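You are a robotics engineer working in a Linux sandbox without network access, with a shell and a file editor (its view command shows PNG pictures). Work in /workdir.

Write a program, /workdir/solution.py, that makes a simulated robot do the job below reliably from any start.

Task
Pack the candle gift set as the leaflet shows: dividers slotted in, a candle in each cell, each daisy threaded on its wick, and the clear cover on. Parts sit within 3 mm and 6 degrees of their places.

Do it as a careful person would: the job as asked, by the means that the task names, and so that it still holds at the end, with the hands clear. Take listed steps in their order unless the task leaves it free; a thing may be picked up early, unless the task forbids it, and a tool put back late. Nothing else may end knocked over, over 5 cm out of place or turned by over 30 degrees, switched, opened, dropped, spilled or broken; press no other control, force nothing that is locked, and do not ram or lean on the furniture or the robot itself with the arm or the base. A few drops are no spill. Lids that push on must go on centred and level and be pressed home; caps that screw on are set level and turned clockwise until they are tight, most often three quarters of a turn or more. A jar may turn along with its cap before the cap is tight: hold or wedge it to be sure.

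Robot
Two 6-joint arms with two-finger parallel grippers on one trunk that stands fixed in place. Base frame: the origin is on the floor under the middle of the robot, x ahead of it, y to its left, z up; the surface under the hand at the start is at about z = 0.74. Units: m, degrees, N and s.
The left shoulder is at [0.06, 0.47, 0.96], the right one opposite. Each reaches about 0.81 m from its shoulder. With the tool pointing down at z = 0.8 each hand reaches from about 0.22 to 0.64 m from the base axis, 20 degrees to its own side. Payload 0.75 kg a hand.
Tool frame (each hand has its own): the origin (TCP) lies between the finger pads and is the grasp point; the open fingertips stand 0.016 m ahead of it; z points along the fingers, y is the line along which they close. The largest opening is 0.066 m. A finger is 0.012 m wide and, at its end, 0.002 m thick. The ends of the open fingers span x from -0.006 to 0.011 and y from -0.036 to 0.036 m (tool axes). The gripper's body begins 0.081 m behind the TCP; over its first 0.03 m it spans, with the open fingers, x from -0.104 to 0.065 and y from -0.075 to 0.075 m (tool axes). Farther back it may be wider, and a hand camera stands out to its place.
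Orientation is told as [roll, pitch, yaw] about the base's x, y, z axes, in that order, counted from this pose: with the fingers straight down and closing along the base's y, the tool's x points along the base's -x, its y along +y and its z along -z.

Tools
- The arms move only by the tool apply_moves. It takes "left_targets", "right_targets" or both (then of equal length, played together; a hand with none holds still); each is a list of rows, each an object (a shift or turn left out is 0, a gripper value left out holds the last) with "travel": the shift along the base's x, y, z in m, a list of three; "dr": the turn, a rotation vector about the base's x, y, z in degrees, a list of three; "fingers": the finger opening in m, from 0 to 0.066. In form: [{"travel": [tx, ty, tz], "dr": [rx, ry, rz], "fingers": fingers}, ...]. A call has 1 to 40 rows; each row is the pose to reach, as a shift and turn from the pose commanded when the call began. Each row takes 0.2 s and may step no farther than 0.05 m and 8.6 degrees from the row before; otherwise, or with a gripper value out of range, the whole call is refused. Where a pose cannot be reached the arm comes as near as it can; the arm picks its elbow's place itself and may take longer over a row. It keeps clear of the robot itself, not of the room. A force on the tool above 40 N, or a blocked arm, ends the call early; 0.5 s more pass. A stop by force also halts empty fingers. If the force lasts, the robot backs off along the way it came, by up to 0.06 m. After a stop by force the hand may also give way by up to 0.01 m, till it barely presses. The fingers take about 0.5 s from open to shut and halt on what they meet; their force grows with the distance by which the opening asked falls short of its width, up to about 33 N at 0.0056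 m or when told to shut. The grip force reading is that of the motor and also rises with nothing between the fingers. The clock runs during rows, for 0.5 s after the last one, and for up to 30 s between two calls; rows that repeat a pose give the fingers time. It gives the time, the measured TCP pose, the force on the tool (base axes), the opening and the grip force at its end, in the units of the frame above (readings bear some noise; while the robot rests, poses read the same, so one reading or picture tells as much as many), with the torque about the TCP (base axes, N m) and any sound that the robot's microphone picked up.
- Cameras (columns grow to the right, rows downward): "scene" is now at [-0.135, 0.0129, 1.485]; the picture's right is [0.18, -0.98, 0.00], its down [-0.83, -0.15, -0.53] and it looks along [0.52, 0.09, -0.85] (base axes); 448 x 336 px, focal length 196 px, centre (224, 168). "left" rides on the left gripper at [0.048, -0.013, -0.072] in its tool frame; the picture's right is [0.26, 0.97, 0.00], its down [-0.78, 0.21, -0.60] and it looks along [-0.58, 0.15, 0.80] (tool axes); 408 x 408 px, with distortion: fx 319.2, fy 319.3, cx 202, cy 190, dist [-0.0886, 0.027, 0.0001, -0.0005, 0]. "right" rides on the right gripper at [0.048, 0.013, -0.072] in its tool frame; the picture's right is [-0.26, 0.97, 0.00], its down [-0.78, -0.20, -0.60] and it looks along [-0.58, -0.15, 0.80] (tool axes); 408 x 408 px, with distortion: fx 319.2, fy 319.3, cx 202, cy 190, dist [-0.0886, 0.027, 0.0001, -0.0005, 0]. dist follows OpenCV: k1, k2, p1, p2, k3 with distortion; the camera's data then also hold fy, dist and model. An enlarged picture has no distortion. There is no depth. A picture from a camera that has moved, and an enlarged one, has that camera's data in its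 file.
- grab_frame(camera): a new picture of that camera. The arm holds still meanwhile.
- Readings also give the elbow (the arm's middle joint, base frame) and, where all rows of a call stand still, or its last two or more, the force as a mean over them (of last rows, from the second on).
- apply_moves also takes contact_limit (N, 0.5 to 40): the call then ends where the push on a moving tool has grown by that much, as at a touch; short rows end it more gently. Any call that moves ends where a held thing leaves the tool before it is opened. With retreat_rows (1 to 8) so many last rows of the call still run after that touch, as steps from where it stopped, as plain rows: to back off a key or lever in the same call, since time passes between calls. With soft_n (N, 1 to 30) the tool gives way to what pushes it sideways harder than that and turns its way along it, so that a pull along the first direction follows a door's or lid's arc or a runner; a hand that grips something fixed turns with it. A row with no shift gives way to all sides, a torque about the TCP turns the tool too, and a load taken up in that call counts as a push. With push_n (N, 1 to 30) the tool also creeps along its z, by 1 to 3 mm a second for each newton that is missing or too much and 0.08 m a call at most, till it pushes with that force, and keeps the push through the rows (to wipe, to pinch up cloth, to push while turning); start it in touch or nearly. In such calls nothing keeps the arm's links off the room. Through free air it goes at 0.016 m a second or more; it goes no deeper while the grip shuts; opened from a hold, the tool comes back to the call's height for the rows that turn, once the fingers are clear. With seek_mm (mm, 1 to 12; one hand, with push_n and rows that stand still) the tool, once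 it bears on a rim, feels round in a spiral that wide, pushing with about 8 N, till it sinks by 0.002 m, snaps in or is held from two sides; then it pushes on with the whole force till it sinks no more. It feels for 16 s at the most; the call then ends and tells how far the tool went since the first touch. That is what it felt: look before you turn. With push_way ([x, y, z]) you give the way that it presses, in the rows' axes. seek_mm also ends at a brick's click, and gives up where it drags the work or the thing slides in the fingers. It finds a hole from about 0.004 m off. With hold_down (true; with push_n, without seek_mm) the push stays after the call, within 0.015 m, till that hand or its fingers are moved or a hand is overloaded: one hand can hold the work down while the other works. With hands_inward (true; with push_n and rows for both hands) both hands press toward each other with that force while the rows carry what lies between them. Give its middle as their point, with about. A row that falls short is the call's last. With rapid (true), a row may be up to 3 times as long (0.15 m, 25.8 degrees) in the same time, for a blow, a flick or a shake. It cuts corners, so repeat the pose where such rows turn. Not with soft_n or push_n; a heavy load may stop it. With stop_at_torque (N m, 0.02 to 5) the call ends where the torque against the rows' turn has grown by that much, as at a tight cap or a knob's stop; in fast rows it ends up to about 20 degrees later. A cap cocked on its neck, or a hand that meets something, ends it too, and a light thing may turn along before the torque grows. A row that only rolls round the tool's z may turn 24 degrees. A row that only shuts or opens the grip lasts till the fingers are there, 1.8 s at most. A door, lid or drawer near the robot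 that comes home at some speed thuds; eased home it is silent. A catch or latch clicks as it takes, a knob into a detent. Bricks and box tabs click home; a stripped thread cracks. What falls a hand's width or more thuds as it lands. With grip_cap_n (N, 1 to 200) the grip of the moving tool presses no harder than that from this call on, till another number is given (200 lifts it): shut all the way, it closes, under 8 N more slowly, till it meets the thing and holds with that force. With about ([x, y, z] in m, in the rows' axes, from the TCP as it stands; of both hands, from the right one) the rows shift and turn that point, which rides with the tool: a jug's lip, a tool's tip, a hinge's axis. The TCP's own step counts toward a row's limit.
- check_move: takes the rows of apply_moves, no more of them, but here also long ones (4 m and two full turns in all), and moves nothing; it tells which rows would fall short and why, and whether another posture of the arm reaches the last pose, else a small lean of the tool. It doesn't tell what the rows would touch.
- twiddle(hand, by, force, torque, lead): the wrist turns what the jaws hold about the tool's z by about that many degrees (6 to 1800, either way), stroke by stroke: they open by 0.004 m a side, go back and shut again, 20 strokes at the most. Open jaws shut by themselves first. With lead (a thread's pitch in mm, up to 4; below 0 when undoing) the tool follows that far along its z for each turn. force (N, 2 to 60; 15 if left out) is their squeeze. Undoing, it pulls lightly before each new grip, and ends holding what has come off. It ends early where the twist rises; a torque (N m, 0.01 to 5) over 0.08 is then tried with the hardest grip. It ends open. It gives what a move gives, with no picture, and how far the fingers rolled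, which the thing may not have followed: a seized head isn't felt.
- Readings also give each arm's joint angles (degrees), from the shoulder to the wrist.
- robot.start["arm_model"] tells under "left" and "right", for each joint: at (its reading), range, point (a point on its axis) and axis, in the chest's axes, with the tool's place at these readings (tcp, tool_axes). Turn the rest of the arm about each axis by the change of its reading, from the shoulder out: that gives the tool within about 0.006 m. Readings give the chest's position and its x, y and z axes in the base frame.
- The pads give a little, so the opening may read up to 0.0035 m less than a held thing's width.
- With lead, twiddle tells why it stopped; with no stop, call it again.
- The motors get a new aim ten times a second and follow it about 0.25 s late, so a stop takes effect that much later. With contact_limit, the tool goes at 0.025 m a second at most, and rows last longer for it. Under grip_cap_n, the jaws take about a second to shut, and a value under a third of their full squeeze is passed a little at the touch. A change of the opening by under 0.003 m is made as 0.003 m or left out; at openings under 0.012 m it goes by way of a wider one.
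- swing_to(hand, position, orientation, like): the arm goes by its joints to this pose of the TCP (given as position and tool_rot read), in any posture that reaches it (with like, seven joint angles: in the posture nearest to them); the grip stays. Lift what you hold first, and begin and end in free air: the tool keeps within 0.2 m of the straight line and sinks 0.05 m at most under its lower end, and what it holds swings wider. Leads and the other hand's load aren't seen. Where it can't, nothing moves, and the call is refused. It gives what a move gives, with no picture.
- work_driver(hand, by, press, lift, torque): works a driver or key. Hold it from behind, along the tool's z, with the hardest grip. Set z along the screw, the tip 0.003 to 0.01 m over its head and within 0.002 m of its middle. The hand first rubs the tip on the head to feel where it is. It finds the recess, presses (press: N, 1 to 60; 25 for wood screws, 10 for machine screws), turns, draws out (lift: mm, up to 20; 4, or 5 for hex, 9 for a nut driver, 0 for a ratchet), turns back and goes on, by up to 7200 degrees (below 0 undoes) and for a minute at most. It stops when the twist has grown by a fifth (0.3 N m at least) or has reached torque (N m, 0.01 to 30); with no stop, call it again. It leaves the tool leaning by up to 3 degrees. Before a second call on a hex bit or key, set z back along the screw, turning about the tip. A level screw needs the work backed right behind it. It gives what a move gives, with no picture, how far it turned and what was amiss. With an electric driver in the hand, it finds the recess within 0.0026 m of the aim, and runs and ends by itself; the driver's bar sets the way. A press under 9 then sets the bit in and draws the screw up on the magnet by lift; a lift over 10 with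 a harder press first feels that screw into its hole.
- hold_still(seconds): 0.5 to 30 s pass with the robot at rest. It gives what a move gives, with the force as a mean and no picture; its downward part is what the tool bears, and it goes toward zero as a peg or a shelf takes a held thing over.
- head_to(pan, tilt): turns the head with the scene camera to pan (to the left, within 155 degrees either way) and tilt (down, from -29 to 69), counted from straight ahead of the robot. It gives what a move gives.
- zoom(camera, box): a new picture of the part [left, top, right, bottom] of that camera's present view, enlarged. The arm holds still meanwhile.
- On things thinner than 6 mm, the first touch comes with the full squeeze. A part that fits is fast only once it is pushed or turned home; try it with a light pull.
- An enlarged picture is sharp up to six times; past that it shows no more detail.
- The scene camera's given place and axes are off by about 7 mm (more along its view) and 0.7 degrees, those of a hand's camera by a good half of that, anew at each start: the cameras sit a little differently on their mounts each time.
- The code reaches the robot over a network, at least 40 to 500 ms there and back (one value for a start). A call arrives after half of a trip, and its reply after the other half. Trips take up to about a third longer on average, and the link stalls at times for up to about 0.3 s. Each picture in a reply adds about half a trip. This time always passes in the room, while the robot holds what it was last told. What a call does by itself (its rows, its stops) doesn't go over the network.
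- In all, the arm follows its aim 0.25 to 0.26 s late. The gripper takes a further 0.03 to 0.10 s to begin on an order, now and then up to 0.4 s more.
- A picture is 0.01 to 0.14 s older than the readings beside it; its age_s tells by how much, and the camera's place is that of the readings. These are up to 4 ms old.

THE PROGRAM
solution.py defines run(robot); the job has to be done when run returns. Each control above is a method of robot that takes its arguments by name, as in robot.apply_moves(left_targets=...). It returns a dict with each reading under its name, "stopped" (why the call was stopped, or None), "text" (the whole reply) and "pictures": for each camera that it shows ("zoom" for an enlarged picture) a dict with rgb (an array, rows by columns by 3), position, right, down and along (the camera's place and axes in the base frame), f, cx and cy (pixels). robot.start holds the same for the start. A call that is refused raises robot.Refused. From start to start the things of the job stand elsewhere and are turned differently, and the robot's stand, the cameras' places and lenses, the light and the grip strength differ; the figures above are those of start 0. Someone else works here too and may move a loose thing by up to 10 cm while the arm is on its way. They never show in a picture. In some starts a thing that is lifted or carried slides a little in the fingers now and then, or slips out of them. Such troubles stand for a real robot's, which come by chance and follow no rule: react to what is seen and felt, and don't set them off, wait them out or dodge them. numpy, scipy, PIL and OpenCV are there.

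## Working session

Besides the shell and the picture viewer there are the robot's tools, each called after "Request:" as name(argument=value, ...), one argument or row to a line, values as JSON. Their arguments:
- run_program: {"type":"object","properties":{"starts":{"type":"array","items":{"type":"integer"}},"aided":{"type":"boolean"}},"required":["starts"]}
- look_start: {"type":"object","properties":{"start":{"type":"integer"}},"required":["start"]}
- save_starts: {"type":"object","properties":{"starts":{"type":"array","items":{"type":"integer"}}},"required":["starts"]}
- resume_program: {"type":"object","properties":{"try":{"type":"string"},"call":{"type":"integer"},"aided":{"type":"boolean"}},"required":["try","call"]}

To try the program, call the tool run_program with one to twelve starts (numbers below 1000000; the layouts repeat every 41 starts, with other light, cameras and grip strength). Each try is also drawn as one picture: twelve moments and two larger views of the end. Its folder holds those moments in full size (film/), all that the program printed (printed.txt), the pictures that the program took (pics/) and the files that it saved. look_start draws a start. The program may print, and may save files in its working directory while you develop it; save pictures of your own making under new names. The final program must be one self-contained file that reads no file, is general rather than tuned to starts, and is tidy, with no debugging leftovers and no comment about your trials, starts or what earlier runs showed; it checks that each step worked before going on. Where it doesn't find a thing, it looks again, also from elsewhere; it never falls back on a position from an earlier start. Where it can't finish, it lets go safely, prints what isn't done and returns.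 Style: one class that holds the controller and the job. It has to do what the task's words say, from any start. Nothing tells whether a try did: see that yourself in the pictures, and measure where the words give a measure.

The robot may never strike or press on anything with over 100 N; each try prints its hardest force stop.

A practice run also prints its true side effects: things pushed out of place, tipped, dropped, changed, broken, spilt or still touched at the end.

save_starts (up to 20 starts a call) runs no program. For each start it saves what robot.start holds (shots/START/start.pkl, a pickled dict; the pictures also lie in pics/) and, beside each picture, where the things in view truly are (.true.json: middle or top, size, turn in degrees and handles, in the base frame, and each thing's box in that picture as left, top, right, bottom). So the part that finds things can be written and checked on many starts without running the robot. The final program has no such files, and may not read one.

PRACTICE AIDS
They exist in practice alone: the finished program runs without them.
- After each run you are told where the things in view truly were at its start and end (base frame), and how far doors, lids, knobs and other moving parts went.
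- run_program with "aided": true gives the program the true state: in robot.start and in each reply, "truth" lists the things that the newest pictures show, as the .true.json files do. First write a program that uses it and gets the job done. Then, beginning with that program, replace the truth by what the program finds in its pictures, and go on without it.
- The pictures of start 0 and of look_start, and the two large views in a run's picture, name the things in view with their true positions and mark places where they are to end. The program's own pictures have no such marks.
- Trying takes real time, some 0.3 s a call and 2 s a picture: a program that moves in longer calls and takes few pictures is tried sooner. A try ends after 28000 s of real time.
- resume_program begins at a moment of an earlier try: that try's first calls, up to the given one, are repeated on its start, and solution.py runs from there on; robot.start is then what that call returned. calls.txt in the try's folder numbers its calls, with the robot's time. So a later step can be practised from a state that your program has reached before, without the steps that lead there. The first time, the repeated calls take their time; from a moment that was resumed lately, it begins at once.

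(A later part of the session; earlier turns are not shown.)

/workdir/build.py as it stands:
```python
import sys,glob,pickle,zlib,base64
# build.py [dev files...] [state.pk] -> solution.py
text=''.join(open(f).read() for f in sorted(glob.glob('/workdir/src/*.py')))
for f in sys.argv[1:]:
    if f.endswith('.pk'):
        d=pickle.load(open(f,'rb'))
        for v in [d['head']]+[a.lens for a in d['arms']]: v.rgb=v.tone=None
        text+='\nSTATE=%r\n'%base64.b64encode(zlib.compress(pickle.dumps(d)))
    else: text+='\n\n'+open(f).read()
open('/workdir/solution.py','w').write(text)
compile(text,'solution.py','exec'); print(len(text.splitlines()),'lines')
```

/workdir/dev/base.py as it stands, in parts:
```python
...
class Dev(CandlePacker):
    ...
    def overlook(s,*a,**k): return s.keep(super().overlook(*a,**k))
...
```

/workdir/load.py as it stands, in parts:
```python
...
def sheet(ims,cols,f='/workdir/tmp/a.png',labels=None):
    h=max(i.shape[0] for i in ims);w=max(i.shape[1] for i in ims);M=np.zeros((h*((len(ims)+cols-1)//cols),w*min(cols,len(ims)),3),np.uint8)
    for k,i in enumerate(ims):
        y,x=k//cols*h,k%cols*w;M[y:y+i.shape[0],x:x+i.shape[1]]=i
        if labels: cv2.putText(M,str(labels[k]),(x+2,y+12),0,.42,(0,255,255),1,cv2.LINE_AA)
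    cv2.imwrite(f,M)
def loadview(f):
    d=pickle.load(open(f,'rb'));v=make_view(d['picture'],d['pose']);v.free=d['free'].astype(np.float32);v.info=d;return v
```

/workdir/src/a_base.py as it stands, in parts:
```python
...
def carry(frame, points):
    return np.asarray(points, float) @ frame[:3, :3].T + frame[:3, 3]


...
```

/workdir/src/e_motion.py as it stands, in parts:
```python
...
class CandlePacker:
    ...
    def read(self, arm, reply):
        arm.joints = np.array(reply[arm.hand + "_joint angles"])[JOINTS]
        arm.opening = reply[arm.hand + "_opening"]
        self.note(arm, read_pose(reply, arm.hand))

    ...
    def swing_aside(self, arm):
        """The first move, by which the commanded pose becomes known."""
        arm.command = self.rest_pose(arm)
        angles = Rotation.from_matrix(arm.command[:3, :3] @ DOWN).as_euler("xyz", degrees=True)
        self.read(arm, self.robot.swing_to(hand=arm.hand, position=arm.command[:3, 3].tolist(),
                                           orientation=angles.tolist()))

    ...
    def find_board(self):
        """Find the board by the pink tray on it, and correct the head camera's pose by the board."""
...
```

View /workdir/tmp/a.png

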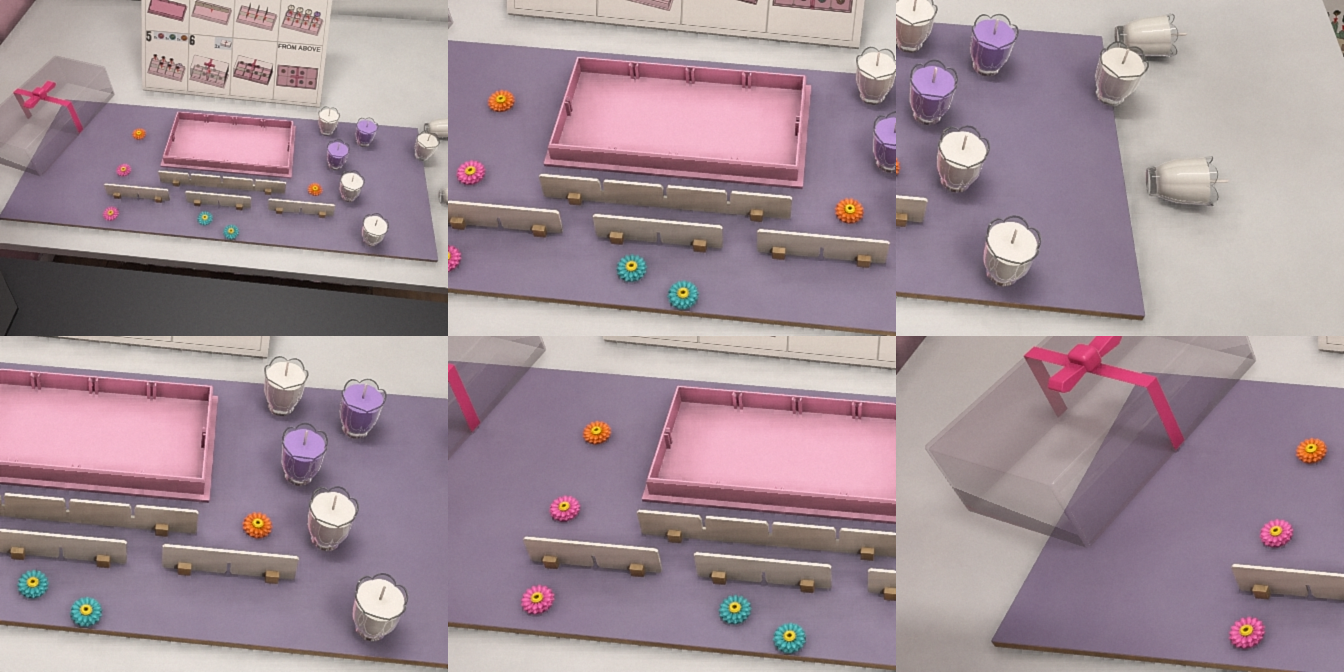

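```bash
cd /workdir; ls shots/0/pics; cat > tmp/s2.py <<'E'
import json,glob,numpy as np
np.set_printoptions(precision=3,suppress=True,linewidth=200)
for k in range(20):
    seen={}
    for f in glob.glob(f'shots/{k}/pics/*.true.json'):
        d=json.load(open(f)); d=d if isinstance(d,list) else d.get('things',d)
        for t in d: seen[tuple(t['centre'])]=t
    T=list(seen.values())
    L=[t for t in T if t['name']=='long divider']
    c=np.array([t['centre'] for t in T if 'candle' in t['name']]);d=np.array([t['centre'] for t in T if 'daisy' in t['name']])
    ly=[(t['centre'][:2],t['yaw']) for t in T if 'candle' in t['name'] and t['tilt']>30]
    print(k,L[0]['centre'][:2] if L else None,len(c),c.min(0)[:2],c.max(0)[:2],len(d),d.min(0)[:2] if len(d) else '',d.max(0)[:2] if len(d) else '',ly,[(t['centre'],t['yaw'],t['tilt']) for t in T if 'cover' in t['name']])
E
python3 tmp/s2.py
```

```text
000_left.json
000_left.png
000_left.true.json
000_right.json
000_right.png
000_right.true.json
000_scene.json
000_scene.png
000_scene.true.json
0 [0.406, 0.08] 8 [ 0.314 -0.304] [ 0.605 -0.01 ] 4 [ 0.297 -0.179] [0.398 0.279] [] []
1 [0.406, 0.18] 8 [ 0.326 -0.211] [ 0.571 -0.012] 4 [0.295 0.088] [0.558 0.426] [] []
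2 [0.356, 0.23] 7 [ 0.327 -0.156] [0.55  0.042] 5 [0.268 0.14 ] [0.397 0.407] [] []
3 [0.406, 0.13] 8 [ 0.32  -0.324] [ 0.609 -0.07 ] 4 [0.307 0.098] [0.423 0.332] [([0.609, -0.317], 4.0), ([0.428, -0.324], 10.0)] []
4 [0.406, 0.18] 8 [ 0.299 -0.186] [ 0.58 -0.02] 3 [ 0.297 -0.118] [0.51  0.162] [] [([0.517, 0.55, 0.799], -38.0, 0)]
5 [0.406, 0.28] 8 [ 0.324 -0.12 ] [0.59 0.08] 4 [0.294 0.179] [0.423 0.551] [] []
6 [0.406, 0.18] 7 [ 0.404 -0.249] [ 0.638 -0.033] 5 [ 0.288 -0.124] [0.411 0.389] [([0.638, -0.249], -148.0)] []
7 [0.406, 0.13] 8 [ 0.4   -0.267] [ 0.605 -0.07 ] 4 [ 0.289 -0.216] [0.403 0.33 ] [] []
8 [0.406, 0.18] 7 [ 0.422 -0.217] [0.648 0.002] 5 [ 0.294 -0.158] [0.425 0.386] [([0.648, -0.165], -75.0)] []
9 [0.406, 0.18] 7 [ 0.308 -0.267] [0.61  0.173] 5 [0.307 0.039] [0.411 0.39 ] [([0.575, -0.267], -23.0)] []
10 [0.406, 0.08] 8 [ 0.376 -0.318] [ 0.61 -0.12] 4 [ 0.295 -0.18 ] [0.592 0.266] [] []
11 [0.406, 0.08] 7 [ 0.306 -0.313] [ 0.663 -0.12 ] 5 [ 0.301 -0.155] [0.557 0.244] [([0.663, -0.313], 105.0)] []
12 [0.406, 0.18] 8 [ 0.391 -0.208] [ 0.585 -0.02 ] 4 [ 0.299 -0.111] [0.319 0.399] [] []
13 [0.406, 0.18] 8 [ 0.31  -0.265] [0.578 0.003] 4 [ 0.318 -0.069] [0.385 0.462] [([0.414, -0.265], -171.0)] []
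14 [0.406, 0.18] 8 [ 0.318 -0.257] [0.605 0.208] 4 [ 0.296 -0.097] [0.367 0.413] [([0.484, -0.257], -13.0)] []
15 [0.406, 0.18] 7 [ 0.317 -0.264] [0.583 0.155] 5 [0.295 0.09 ] [0.43  0.446] [([0.565, -0.264], -9.0)] []
16 [0.406, 0.08] 7 [ 0.405 -0.276] [ 0.594 -0.095] 5 [ 0.294 -0.188] [0.501 0.277] [] []
17 [0.406, 0.08] 8 [ 0.309 -0.367] [ 0.649 -0.12 ] 4 [0.287 0.04 ] [0.487 0.249] [([0.649, -0.243], -43.0), ([0.514, -0.367], -138.0)] []
18 [0.406, 0.18] 8 [ 0.422 -0.214] [ 0.584 -0.02 ] 4 [ 0.304 -0.112] [0.355 0.194] [] []
19 [0.406, 0.08] 8 [ 0.306 -0.313] [ 0.651 -0.107] 4 [ 0.301 -0.216] [0.397 0.295] [([0.651, -0.205], -97.0)] []
```

```bash
cd /workdir; cat > dev/t25.py <<'E'
def run(robot):
    s=Dev(robot);t0=time.time()
    for arm in s.arms: s.swing_aside(arm)
    f=s.find_board();print('board',s.board[:3,3]*1e3,f.share)
    for y in(-.41,-.14,.14,.41):
        s.overlook(carry(s.board,(-.035,y,.02)),.22)
    print(time.time()-t0,s.robot.t)
E
python3 build.py dev/base.py dev/t25.py
```

```text
858 lines
```

Request:
run_program(
  starts=[0,13,14,15,16,17,18,19],
  aided=true,
)

```text
start 0: the program ran to its end; ended at 10 s after 10 calls; force stops 0; side effects: none; picture: runs/025_start0/film.png
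truly, at the start (base frame, m): long divider middle [0.406, 0.08, 0.766], turned -90.0 degrees; short divider middle [0.365, 0.235, 0.766], turned -90.0 degrees; short divider middle [0.365, 0.08, 0.766], turned -90.0 degrees; short divider middle [0.365, -0.075, 0.766], turned -90.0 degrees; ivory tulip candle middle [0.314, -0.01, 0.783], turned 86.0 degrees; ivory tulip candle middle [0.572, -0.118, 0.783], turned 153.0 degrees; teal wax daisy middle [0.329, 0.226, 0.753], turned -74.0 degrees; ivory tulip candle middle [0.577, -0.304, 0.783], turned -73.0 degrees; pink wax daisy middle [0.297, 0.124, 0.753], turned -70.0 degrees; lilac tulip candle middle [0.517, -0.196, 0.783], turned 176.0 degrees; lilac tulip candle middle [0.364, -0.242, 0.783], turned -2.0 degrees; ivory tulip candle middle [0.424, -0.302, 0.783], turned 12.0 degrees; ivory tulip candle middle [0.485, -0.099, 0.783], turned 77.0 degrees; teal wax daisy middle [0.398, 0.279, 0.753], turned 143.0 degrees; ivory tulip candle middle [0.605, -0.203, 0.783], turned -89.0 degrees; orange wax daisy middle [0.304, -0.179, 0.753], turned 47.0 degrees
truly, at the end (base frame, m): long divider middle [0.406, 0.08, 0.766], turned -90.0 degrees; short divider middle [0.365, 0.235, 0.766], turned -90.0 degrees; short divider middle [0.365, 0.08, 0.766], turned -90.0 degrees; short divider middle [0.365, -0.075, 0.766], turned -90.0 degrees; ivory tulip candle middle [0.314, -0.01, 0.783], turned 86.0 degrees; ivory tulip candle middle [0.572, -0.118, 0.783], turned 153.0 degrees; teal wax daisy middle [0.329, 0.226, 0.753], turned -74.0 degrees; ivory tulip candle middle [0.577, -0.304, 0.783], turned -73.0 degrees; pink wax daisy middle [0.297, 0.124, 0.753], turned -70.0 degrees; lilac tulip candle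 middle [0.517, -0.196, 0.783], turned 176.0 degrees; lilac tulip candle middle [0.364, -0.242, 0.783], turned -2.0 degrees; ivory tulip candle middle [0.424, -0.302, 0.783], turned 12.0 degrees; pink wax daisy middle [0.522, 0.311, 0.753], turned -98.0 degrees; ivory tulip candle middle [0.485, -0.099, 0.783], turned 77.0 degrees; teal wax daisy middle [0.398, 0.279, 0.753], turned 143.0 degrees; ivory tulip candle middle [0.605, -0.203, 0.783], turned -89.0 degrees
board [513.25  92.16 749.  ] 0.8671465968586387
10.960721969604492 5.3

start 13: the program ran to its end; ended at 9 s after 10 calls; force stops 0; side effects: none; picture: runs/025_start13/film.png
truly, at the start (base frame, m): long divider middle [0.406, 0.18, 0.766], turned -90.0 degrees; short divider middle [0.365, 0.335, 0.766], turned -90.0 degrees; short divider middle [0.365, 0.18, 0.766], turned -90.0 degrees; short divider middle [0.365, 0.025, 0.766], turned -90.0 degrees; ivory tulip candle middle [0.578, -0.02, 0.783], turned -90.0 degrees; orange wax daisy middle [0.322, 0.462, 0.753], turned 171.0 degrees; ivory tulip candle middle [0.414, -0.265, 0.758], turned -171.0 degrees; ivory tulip candle middle [0.548, -0.21, 0.783], turned 1.0 degrees; lilac tulip candle middle [0.46, 0.003, 0.783], turned -36.0 degrees; lilac tulip candle middle [0.543, -0.086, 0.783], turned 129.0 degrees; ivory tulip candle middle [0.461, -0.096, 0.783], turned 32.0 degrees; pink wax daisy middle [0.385, -0.069, 0.753], turned -11.0 degrees; ivory tulip candle middle [0.353, -0.15, 0.783], turned 10.0 degrees; teal wax daisy middle [0.318, 0.264, 0.753], turned -148.0 degrees; ivory tulip candle middle [0.31, -0.069, 0.783], turned 28.0 degrees; orange wax daisy middle [0.33, 0.029, 0.753], turned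 0.0 degrees
truly, at the end (base frame, m): long divider middle [0.406, 0.18, 0.766], turned -90.0 degrees; short divider middle [0.365, 0.335, 0.766], turned -90.0 degrees; short divider middle [0.365, 0.18, 0.766], turned -90.0 degrees; short divider middle [0.365, 0.025, 0.766], turned -90.0 degrees; ivory tulip candle middle [0.578, -0.02, 0.783], turned -90.0 degrees; orange wax daisy middle [0.322, 0.462, 0.753], turned 171.0 degrees; ivory tulip candle middle [0.414, -0.265, 0.758], turned -171.0 degrees; ivory tulip candle middle [0.548, -0.21, 0.783], turned 1.0 degrees; lilac tulip candle middle [0.46, 0.003, 0.783], turned -36.0 degrees; lilac tulip candle middle [0.543, -0.086, 0.783], turned 129.0 degrees; ivory tulip candle middle [0.461, -0.096, 0.783], turned 32.0 degrees; pink wax daisy middle [0.385, -0.069, 0.753], turned -11.0 degrees; ivory tulip candle middle [0.353, -0.15, 0.783], turned 10.0 degrees; teal wax daisy middle [0.318, 0.264, 0.753], turned -148.0 degrees; ivory tulip candle middle [0.31, -0.069, 0.783], turned 28.0 degrees; orange wax daisy middle [0.33, 0.029, 0.753], turned 0.0 degrees
board [513.55 162.68 749.  ] 0.8696643857934181
10.020951747894287 5.3

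start 14: the program ran to its end; ended at 6 s after 10 calls; force stops 0; side effects: none; picture: runs/025_start14/film.png
truly, at the start (base frame, m): long divider middle [0.406, 0.18, 0.766], turned -90.0 degrees; short divider middle [0.365, 0.335, 0.766], turned -90.0 degrees; short divider middle [0.365, 0.18, 0.766], turned -90.0 degrees; short divider middle [0.365, 0.025, 0.766], turned -90.0 degrees; ivory tulip candle middle [0.528, -0.015, 0.783], turned -77.0 degrees; ivory tulip candle middle [0.578, -0.098, 0.783], turned -90.0 degrees; ivory tulip candle middle [0.605, -0.164, 0.783], turned -118.0 degrees; pink wax daisy middle [0.301, 0.3, 0.753], turned 82.0 degrees; lilac tulip candle middle [0.394, -0.154, 0.783], turned 90.0 degrees; lilac tulip candle middle [0.426, -0.025, 0.783], turned 11.0 degrees; ivory tulip candle middle [0.484, -0.257, 0.758], turned -13.0 degrees; pink wax daisy middle [0.296, 0.142, 0.753], turned -83.0 degrees; ivory tulip candle middle [0.318, 0.208, 0.783], turned 31.0 degrees; teal wax daisy middle [0.304, 0.413, 0.753], turned -77.0 degrees; ivory tulip candle middle [0.513, -0.089, 0.783], turned -176.0 degrees; orange wax daisy middle [0.367, -0.097, 0.753], turned 6.0 degrees
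truly, at the end (base frame, m): long divider middle [0.406, 0.18, 0.766], turned -90.0 degrees; short divider middle [0.365, 0.335, 0.766], turned -90.0 degrees; short divider middle [0.365, 0.18, 0.766], turned -90.0 degrees; short divider middle [0.365, 0.025, 0.766], turned -90.0 degrees; ivory tulip candle middle [0.528, -0.015, 0.783], turned -77.0 degrees; ivory tulip candle middle [0.578, -0.098, 0.783], turned -90.0 degrees; ivory tulip candle middle [0.605, -0.164, 0.783], turned -118.0 degrees; pink wax daisy middle [0.301, 0.3, 0.753], turned 82.0 degrees; lilac tulip candle middle [0.394, -0.154, 0.783], turned 90.0 degrees; lilac tulip candle middle [0.426, -0.025, 0.783], turned 11.0 degrees; ivory tulip candle middle [0.484, -0.257, 0.758], turned -13.0 degrees; pink wax daisy middle [0.296, 0.142, 0.753], turned -83.0 degrees; ivory tulip candle middle [0.318, 0.208, 0.783], turned 31.0 degrees; teal wax daisy middle [0.304, 0.413, 0.753], turned -77.0 degrees; ivory tulip candle middle [0.513, -0.089, 0.783], turned -176.0 degrees; orange wax daisy middle [0.367, -0.097, 0.753], turned 6.0 degrees
board [516.74 170.61 749.  ] 0.8661005878510777
9.019368410110474 4.9

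start 15: the program ran to its end; ended at 8 s after 10 calls; force stops 0; side effects: none; picture: runs/025_start15/film.png
truly, at the start (base frame, m): long divider middle [0.406, 0.18, 0.766], turned -90.0 degrees; short divider middle [0.365, 0.335, 0.766], turned -90.0 degrees; short divider middle [0.365, 0.18, 0.766], turned -90.0 degrees; short divider middle [0.365, 0.025, 0.766], turned -90.0 degrees; ivory tulip candle middle [0.396, -0.127, 0.783], turned 92.0 degrees; orange wax daisy middle [0.295, 0.446, 0.753], turned -127.0 degrees; ivory tulip candle middle [0.317, -0.062, 0.783], turned -16.0 degrees; teal wax daisy middle [0.43, 0.383, 0.753], turned 37.0 degrees; ivory tulip candle middle [0.565, -0.264, 0.758], turned -9.0 degrees; pink wax daisy middle [0.322, 0.373, 0.753], turned -58.0 degrees; lilac tulip candle middle [0.5, -0.02, 0.783], turned -90.0 degrees; lilac tulip candle middle [0.495, -0.176, 0.783], turned 16.0 degrees; ivory tulip candle middle [0.583, -0.097, 0.783], turned 155.0 degrees; pink wax daisy middle [0.312, 0.295, 0.753], turned -7.0 degrees; ivory tulip candle middle [0.317, 0.155, 0.783], turned 174.0 degrees; teal wax daisy middle [0.318, 0.09, 0.753], turned -90.0 degrees
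truly, at the end (base frame, m): long divider middle [0.406, 0.18, 0.766], turned -90.0 degrees; short divider middle [0.365, 0.335, 0.766], turned -90.0 degrees; short divider middle [0.365, 0.18, 0.766], turned -90.0 degrees; short divider middle [0.365, 0.025, 0.766], turned -90.0 degrees; ivory tulip candle middle [0.396, -0.127, 0.783], turned 92.0 degrees; orange wax daisy middle [0.295, 0.446, 0.753], turned -127.0 degrees; ivory tulip candle middle [0.317, -0.062, 0.783], turned -16.0 degrees; teal wax daisy middle [0.43, 0.383, 0.753], turned 37.0 degrees; ivory tulip candle middle [0.565, -0.264, 0.758], turned -9.0 degrees; pink wax daisy middle [0.322, 0.373, 0.753], turned -58.0 degrees; lilac tulip candle middle [0.5, -0.02, 0.783], turned -90.0 degrees; lilac tulip candle middle [0.495, -0.176, 0.783], turned 16.0 degrees; ivory tulip candle middle [0.583, -0.097, 0.783], turned 155.0 degrees; pink wax daisy middle [0.312, 0.295, 0.753], turned -7.0 degrees; ivory tulip candle middle [0.317, 0.155, 0.783], turned 174.0 degrees; teal wax daisy middle [0.318, 0.09, 0.753], turned -90.0 degrees
board [517.4  183.37 749.  ] 0.8695225637671681
9.142571210861206 5.0

start 16: the program ran to its end; ended at 6 s after 10 calls; force stops 0; side effects: none; picture: runs/025_start16/film.png
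truly, at the start (base frame, m): long divider middle [0.406, 0.08, 0.766], turned -90.0 degrees; short divider middle [0.365, 0.235, 0.766], turned -90.0 degrees; short divider middle [0.365, 0.08, 0.766], turned -90.0 degrees; short divider middle [0.365, -0.075, 0.766], turned -90.0 degrees; ivory tulip candle middle [0.578, -0.12, 0.783], turned -90.0 degrees; orange wax daisy middle [0.439, 0.277, 0.753], turned -97.0 degrees; ivory tulip candle middle [0.594, -0.185, 0.783], turned 60.0 degrees; teal wax daisy middle [0.319, -0.063, 0.753], turned -132.0 degrees; ivory tulip candle middle [0.578, -0.276, 0.783], turned -90.0 degrees; pink wax daisy middle [0.501, 0.245, 0.753], turned 136.0 degrees; lilac tulip candle middle [0.472, -0.095, 0.783], turned 100.0 degrees; lilac tulip candle middle [0.5, -0.198, 0.783], turned -90.0 degrees; ivory tulip candle middle [0.5, -0.276, 0.783], turned -90.0 degrees; pink wax daisy middle [0.294, 0.07, 0.753], turned -70.0 degrees; ivory tulip candle middle [0.405, -0.133, 0.783], turned -101.0 degrees; teal wax daisy middle [0.316, -0.188, 0.753], turned 14.0 degrees
truly, at the end (base frame, m): long divider middle [0.406, 0.08, 0.766], turned -90.0 degrees; short divider middle [0.365, 0.235, 0.766], turned -90.0 degrees; short divider middle [0.365, 0.08, 0.766], turned -90.0 degrees; short divider middle [0.365, -0.075, 0.766], turned -90.0 degrees; ivory tulip candle middle [0.578, -0.12, 0.783], turned -90.0 degrees; orange wax daisy middle [0.439, 0.277, 0.753], turned -97.0 degrees; ivory tulip candle middle [0.594, -0.185, 0.783], turned 60.0 degrees; teal wax daisy middle [0.319, -0.063, 0.753], turned -132.0 degrees; ivory tulip candle middle [0.578, -0.276, 0.783], turned -90.0 degrees; pink wax daisy middle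 [0.501, 0.245, 0.753], turned 136.0 degrees; lilac tulip candle middle [0.472, -0.095, 0.783], turned 100.0 degrees; lilac tulip candle middle [0.5, -0.198, 0.783], turned -90.0 degrees; ivory tulip candle middle [0.5, -0.276, 0.783], turned -90.0 degrees; pink wax daisy middle [0.294, 0.07, 0.753], turned -70.0 degrees; ivory tulip candle middle [0.405, -0.133, 0.783], turned -101.0 degrees; teal wax daisy middle [0.316, -0.188, 0.753], turned 14.0 degrees
board [501.96  86.7  749.  ] 0.8734011151197114
8.526617288589478 4.3

start 17: the program ran to its end; ended at 8 s after 10 calls; force stops 0; side effects: none; picture: runs/025_start17/film.png
truly, at the start (base frame, m): long divider middle [0.406, 0.08, 0.766], turned -90.0 degrees; short divider middle [0.365, 0.235, 0.766], turned -90.0 degrees; short divider middle [0.365, 0.08, 0.766], turned -90.0 degrees; short divider middle [0.365, -0.075, 0.766], turned -90.0 degrees; ivory tulip candle middle [0.578, -0.12, 0.783], turned -90.0 degrees; orange wax daisy middle [0.299, 0.088, 0.753], turned -163.0 degrees; ivory tulip candle middle [0.61, -0.218, 0.783], turned 38.0 degrees; teal wax daisy middle [0.487, 0.247, 0.753], turned 31.0 degrees; ivory tulip candle middle [0.649, -0.243, 0.758], turned -43.0 degrees; pink wax daisy middle [0.404, 0.249, 0.753], turned -1.0 degrees; lilac tulip candle middle [0.389, -0.199, 0.783], turned 22.0 degrees; lilac tulip candle middle [0.472, -0.154, 0.783], turned 28.0 degrees; ivory tulip candle middle [0.514, -0.367, 0.758], turned -138.0 degrees; ivory tulip candle middle [0.309, -0.196, 0.783], turned -4.0 degrees; teal wax daisy middle [0.287, 0.04, 0.751], turned 4.0 degrees; ivory tulip candle middle [0.407, -0.282, 0.783], turned 100.0 degrees
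truly, at the end (base frame, m): long divider middle [0.406, 0.08, 0.766], turned -90.0 degrees; short divider middle [0.365, 0.235, 0.766], turned -90.0 degrees; short divider middle [0.365, 0.08, 0.766], turned -90.0 degrees; short divider middle [0.365, -0.075, 0.766], turned -90.0 degrees; ivory tulip candle middle [0.578, -0.12, 0.783], turned -90.0 degrees; orange wax daisy middle [0.299, 0.088, 0.753], turned -163.0 degrees; ivory tulip candle middle [0.61, -0.218, 0.783], turned 38.0 degrees; ivory tulip candle middle [0.649, -0.243, 0.758], turned -43.0 degrees; pink wax daisy middle [0.404, 0.249, 0.753], turned -1.0 degrees; lilac tulip candle middle [0.389, -0.199, 0.783], turned 22.0 degrees; lilac tulip candle middle [0.472, -0.154, 0.783], turned 28.0 degrees; ivory tulip candle middle [0.514, -0.367, 0.758], turned -138.0 degrees; ivory tulip candle middle [0.309, -0.196, 0.783], turned -4.0 degrees; teal wax daisy middle [0.287, 0.04, 0.751], turned 4.0 degrees; ivory tulip candle middle [0.407, -0.282, 0.783], turned 100.0 degrees; orange wax daisy middle [0.409, -0.086, 0.753], turned 59.0 degrees
board [508.91  69.32 749.  ] 0.8725779967159277
9.027304649353027 4.9

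start 18: the program ran to its end; ended at 7 s after 10 calls; force stops 0; side effects: none; picture: runs/025_start18/film.png
truly, at the start (base frame, m): long divider middle [0.406, 0.18, 0.766], turned -90.0 degrees; short divider middle [0.365, 0.335, 0.766], turned -90.0 degrees; short divider middle [0.365, 0.18, 0.766], turned -90.0 degrees; short divider middle [0.365, 0.025, 0.766], turned -90.0 degrees; ivory tulip candle middle [0.578, -0.02, 0.783], turned -90.0 degrees; ivory tulip candle middle [0.429, -0.214, 0.783], turned 29.0 degrees; teal wax daisy middle [0.305, 0.194, 0.753], turned -134.0 degrees; ivory tulip candle middle [0.503, -0.088, 0.783], turned -16.0 degrees; lilac tulip candle middle [0.584, -0.179, 0.783], turned 18.0 degrees; lilac tulip candle middle [0.578, -0.092, 0.783], turned 177.0 degrees; ivory tulip candle middle [0.5, -0.176, 0.783], turned -90.0 degrees; pink wax daisy middle [0.304, 0.086, 0.753], turned -60.0 degrees; ivory tulip candle middle [0.422, -0.02, 0.783], turned -90.0 degrees; teal wax daisy middle [0.355, -0.112, 0.753], turned 12.0 degrees; ivory tulip candle middle [0.422, -0.098, 0.783], turned -90.0 degrees; orange wax daisy middle [0.309, -0.089, 0.753], turned -23.0 degrees
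truly, at the end (base frame, m): long divider middle [0.406, 0.18, 0.766], turned -90.0 degrees; short divider middle [0.365, 0.335, 0.766], turned -90.0 degrees; short divider middle [0.365, 0.18, 0.766], turned -90.0 degrees; short divider middle [0.365, 0.025, 0.766], turned -90.0 degrees; ivory tulip candle middle [0.578, -0.02, 0.783], turned -90.0 degrees; orange wax daisy middle [0.415, 0.38, 0.753], turned -115.0 degrees; ivory tulip candle middle [0.429, -0.214, 0.783], turned 29.0 degrees; teal wax daisy middle [0.305, 0.194, 0.753], turned -134.0 degrees; ivory tulip candle middle [0.503, -0.088, 0.783], turned -16.0 degrees; pink wax daisy middle [0.478, 0.402, 0.753], turned -161.0 degrees; lilac tulip candle middle [0.584, -0.179, 0.783], turned 18.0 degrees; lilac tulip candle middle [0.578, -0.092, 0.783], turned 177.0 degrees; ivory tulip candle middle [0.5, -0.176, 0.783], turned -90.0 degrees; pink wax daisy middle [0.304, 0.086, 0.753], turned -60.0 degrees; ivory tulip candle middle [0.422, -0.02, 0.783], turned -90.0 degrees; teal wax daisy middle [0.355, -0.112, 0.753], turned 12.0 degrees
board [510.34 180.28 749.  ] 0.8734880679960771
9.740650177001953 5.1

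start 19: the program ran to its end; ended at 6 s after 10 calls; force stops 0; side effects: none; picture: runs/025_start19/film.png
truly, at the start (base frame, m): long divider middle [0.406, 0.08, 0.766], turned -90.0 degrees; short divider middle [0.365, 0.235, 0.766], turned -90.0 degrees; short divider middle [0.365, 0.08, 0.766], turned -90.0 degrees; short divider middle [0.365, -0.075, 0.766], turned -90.0 degrees; ivory tulip candle middle [0.611, -0.313, 0.783], turned -14.0 degrees; orange wax daisy middle [0.397, 0.295, 0.753], turned 64.0 degrees; ivory tulip candle middle [0.651, -0.205, 0.773], turned -97.0 degrees; ivory tulip candle middle [0.537, -0.285, 0.783], turned 133.0 degrees; pink wax daisy middle [0.333, -0.216, 0.753], turned 168.0 degrees; lilac tulip candle middle [0.306, -0.121, 0.783], turned 180.0 degrees; lilac tulip candle middle [0.538, -0.177, 0.783], turned 87.0 degrees; ivory tulip candle middle [0.406, -0.286, 0.783], turned 6.0 degrees; pink wax daisy middle [0.322, 0.254, 0.753], turned 142.0 degrees; ivory tulip candle middle [0.473, -0.107, 0.783], turned -136.0 degrees; teal wax daisy middle [0.301, 0.007, 0.753], turned -67.0 degrees; ivory tulip candle middle [0.434, -0.224, 0.783], turned -16.0 degrees
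truly, at the end (base frame, m): long divider middle [0.406, 0.08, 0.766], turned -90.0 degrees; short divider middle [0.365, 0.235, 0.766], turned -90.0 degrees; short divider middle [0.365, 0.08, 0.766], turned -90.0 degrees; short divider middle [0.365, -0.075, 0.766], turned -90.0 degrees; ivory tulip candle middle [0.611, -0.313, 0.783], turned -14.0 degrees; orange wax daisy middle [0.397, 0.295, 0.753], turned 64.0 degrees; ivory tulip candle middle [0.651, -0.205, 0.773], turned -97.0 degrees; teal wax daisy middle [0.523, 0.305, 0.753], turned -101.0 degrees; ivory tulip candle middle [0.537, -0.285, 0.783], turned 133.0 degrees; lilac tulip candle middle [0.306, -0.121, 0.783], turned 180.0 degrees; lilac tulip candle middle [0.538, -0.177, 0.783], turned 87.0 degrees; ivory tulip candle middle [0.406, -0.286, 0.783], turned 6.0 degrees; pink wax daisy middle [0.322, 0.254, 0.753], turned 142.0 degrees; ivory tulip candle middle [0.473, -0.107, 0.783], turned -136.0 degrees; teal wax daisy middle [0.301, 0.007, 0.753], turned -67.0 degrees; ivory tulip candle middle [0.434, -0.224, 0.783], turned -16.0 degrees
board [507.96  75.56 749.  ] 0.8692232055063913
8.030739545822144 4.2
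```

```bash
cd /workdir; ls -la --time-style=full-iso runs/025_start*/printed.txt runs/025_start*/v000*
```

```text
-rw-r--r-- 1 agent agent     71 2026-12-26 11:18:52.928732331 +0000 runs/025_start0/printed.txt
-rw-r--r-- 1 agent agent 605057 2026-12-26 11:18:47.760024559 +0000 runs/025_start0/v000_scene.pkl
-rw-r--r-- 1 agent agent     71 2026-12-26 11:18:32.859396635 +0000 runs/025_start13/printed.txt
-rw-r--r-- 1 agent agent 605057 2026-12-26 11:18:28.258112549 +0000 runs/025_start13/v000_scene.pkl
-rw-r--r-- 1 agent agent     70 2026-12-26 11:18:51.998842355 +0000 runs/025_start14/printed.txt
-rw-r--r-- 1 agent agent 605057 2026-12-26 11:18:48.545619119 +0000 runs/025_start14/v000_scene.pkl
-rw-r--r-- 1 agent agent     70 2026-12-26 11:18:32.062267447 +0000 runs/025_start15/printed.txt
-rw-r--r-- 1 agent agent 605057 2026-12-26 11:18:27.879874545 +0000 runs/025_start15/v000_scene.pkl
-rw-r--r-- 1 agent agent     70 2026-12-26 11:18:50.802881703 +0000 runs/025_start16/printed.txt
-rw-r--r-- 1 agent agent 605057 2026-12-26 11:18:46.984416003 +0000 runs/025_start16/v000_scene.pkl
-rw-r--r-- 1 agent agent     70 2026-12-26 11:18:32.262113465 +0000 runs/025_start17/printed.txt
-rw-r--r-- 1 agent agent 605057 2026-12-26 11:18:27.972461493 +0000 runs/025_start17/v000_scene.pkl
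-rw-r--r-- 1 agent agent     70 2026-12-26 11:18:51.027822858 +0000 runs/025_start18/printed.txt
-rw-r--r-- 1 agent agent 605057 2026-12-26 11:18:46.881144729 +0000 runs/025_start18/v000_scene.pkl
-rw-r--r-- 1 agent agent     70 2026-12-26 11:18:30.599040407 +0000 runs/025_start19/printed.txt
-rw-r--r-- 1 agent agent 605057 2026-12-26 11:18:26.904889602 +0000 runs/025_start19/v000_scene.pkl
```

```bash
cd /workdir; cat > tmp/s1.py <<'E'
exec(open('/workdir/load.py').read())
ims=[]
for s in (17,19,14,18):
    ims+=[loadview(f'runs/025_start{s}/v00{k}_scene.pkl').rgb[...,::-1] for k in (5,4,3,2)]
sheet(ims,4)
E
python3 tmp/s1.py
```

```text
(no output)
```

View /workdir/tmp/a.png

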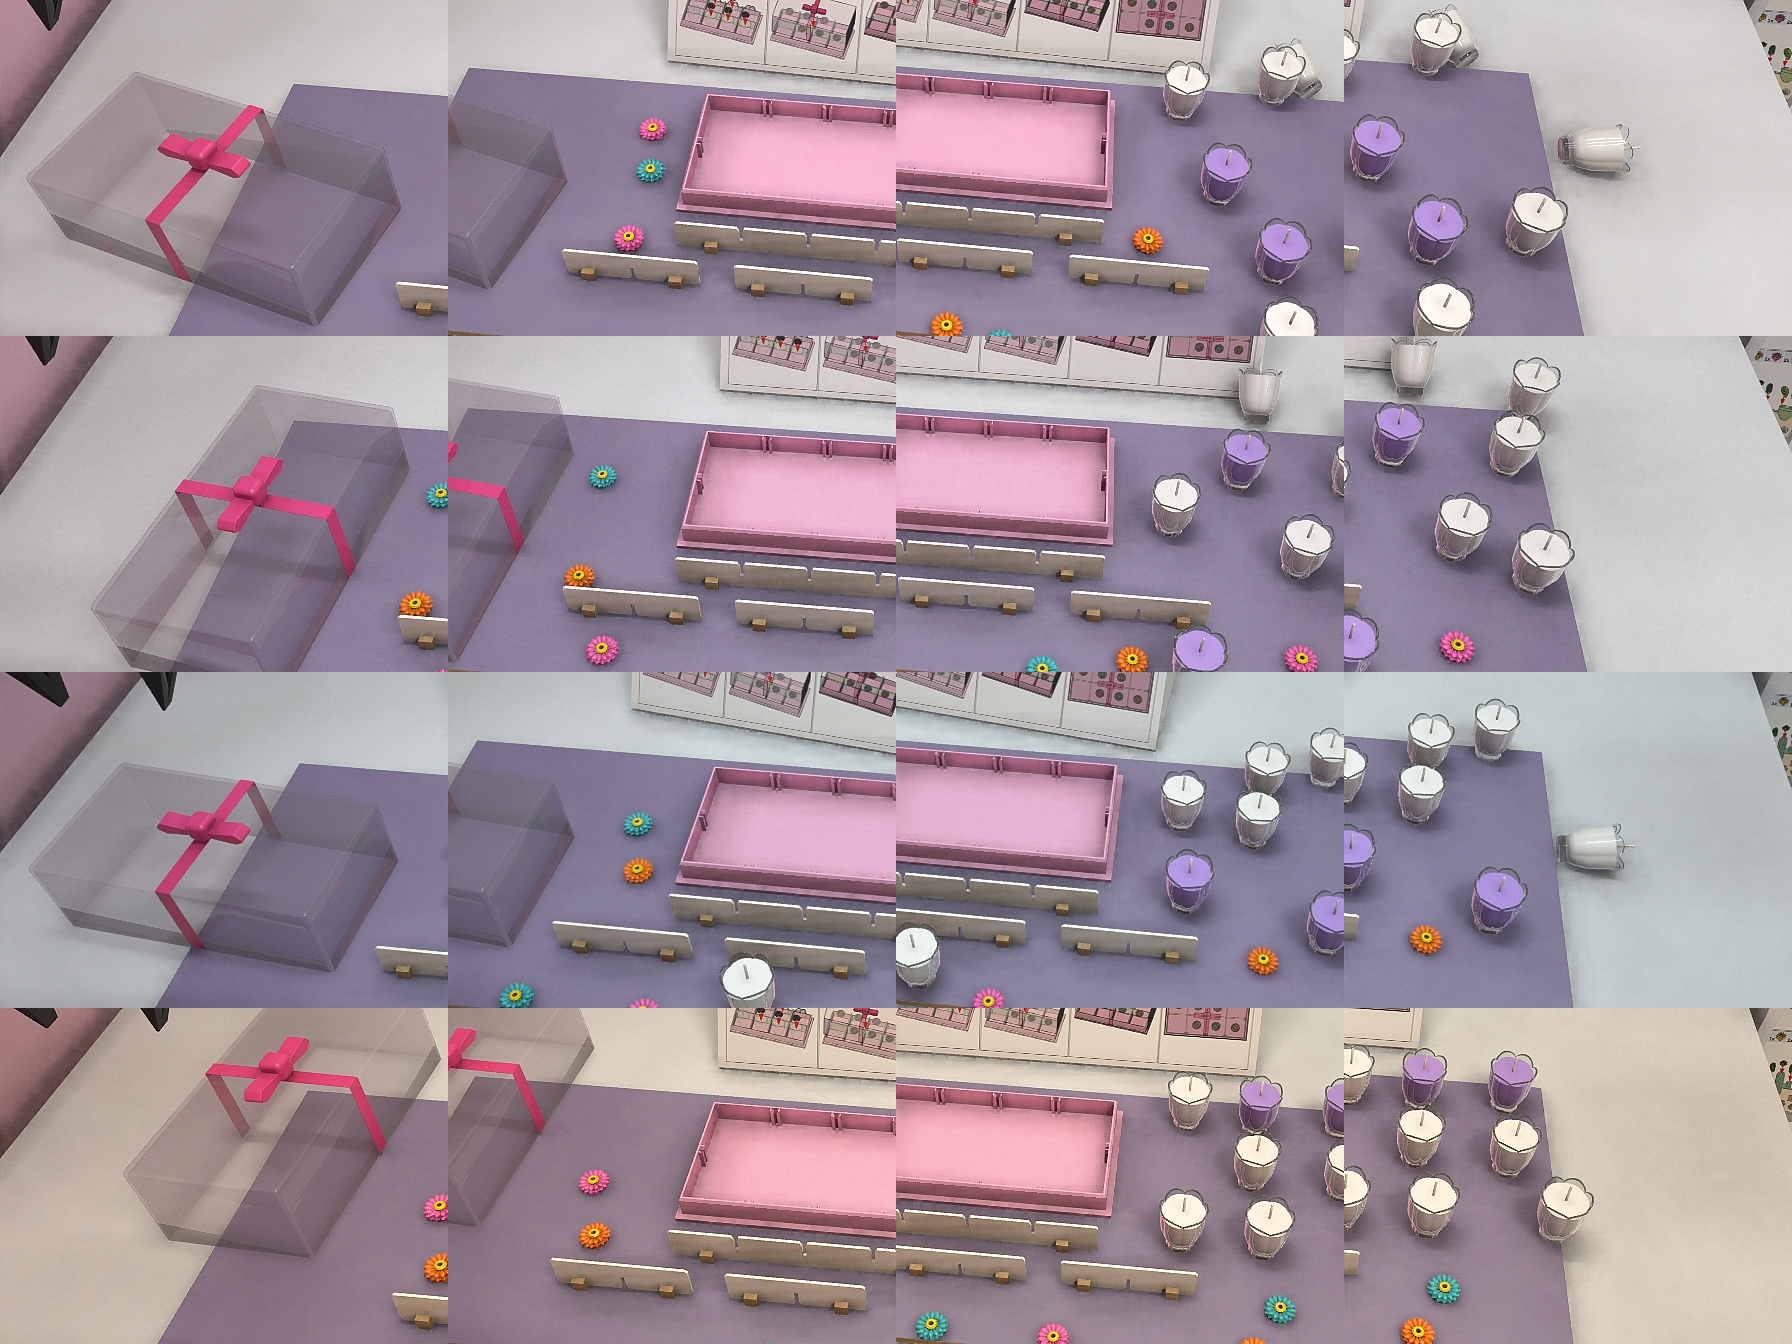

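```bash
cd /workdir; cat > tmp/s1.py <<'E'
exec(open('/workdir/load.py').read())
ims=[loadview(f).rgb[::-1,::-1,::-1] for f in sorted(glob.glob('runs/020_start3/v*'))]
print([f.split('/')[-1] for f in sorted(glob.glob('runs/020_start3/v*'))])
sheet([cv2.resize(i,(340,340),interpolation=cv2.INTER_AREA) for i in ims],4)
E
python3 tmp/s1.py
```

```text
['v024_right_candle.pkl', 'v025_right_candle.pkl', 'v026_right_candle.pkl', 'v027_right_candle.pkl', 'v028_right_candle.pkl', 'v029_right_lilac.pkl', 'v030_right_lilac.pkl', 'v031_right_lying.pkl', 'v032_right_lying.pkl', 'v033_right_lying.pkl', 'v034_right_lying.pkl', 'v035_right_board.pkl', 'v036_left_daisy.pkl', 'v037_left_daisy.pkl', 'v038_left_daisy.pkl', 'v039_left_daisy.pkl']
```

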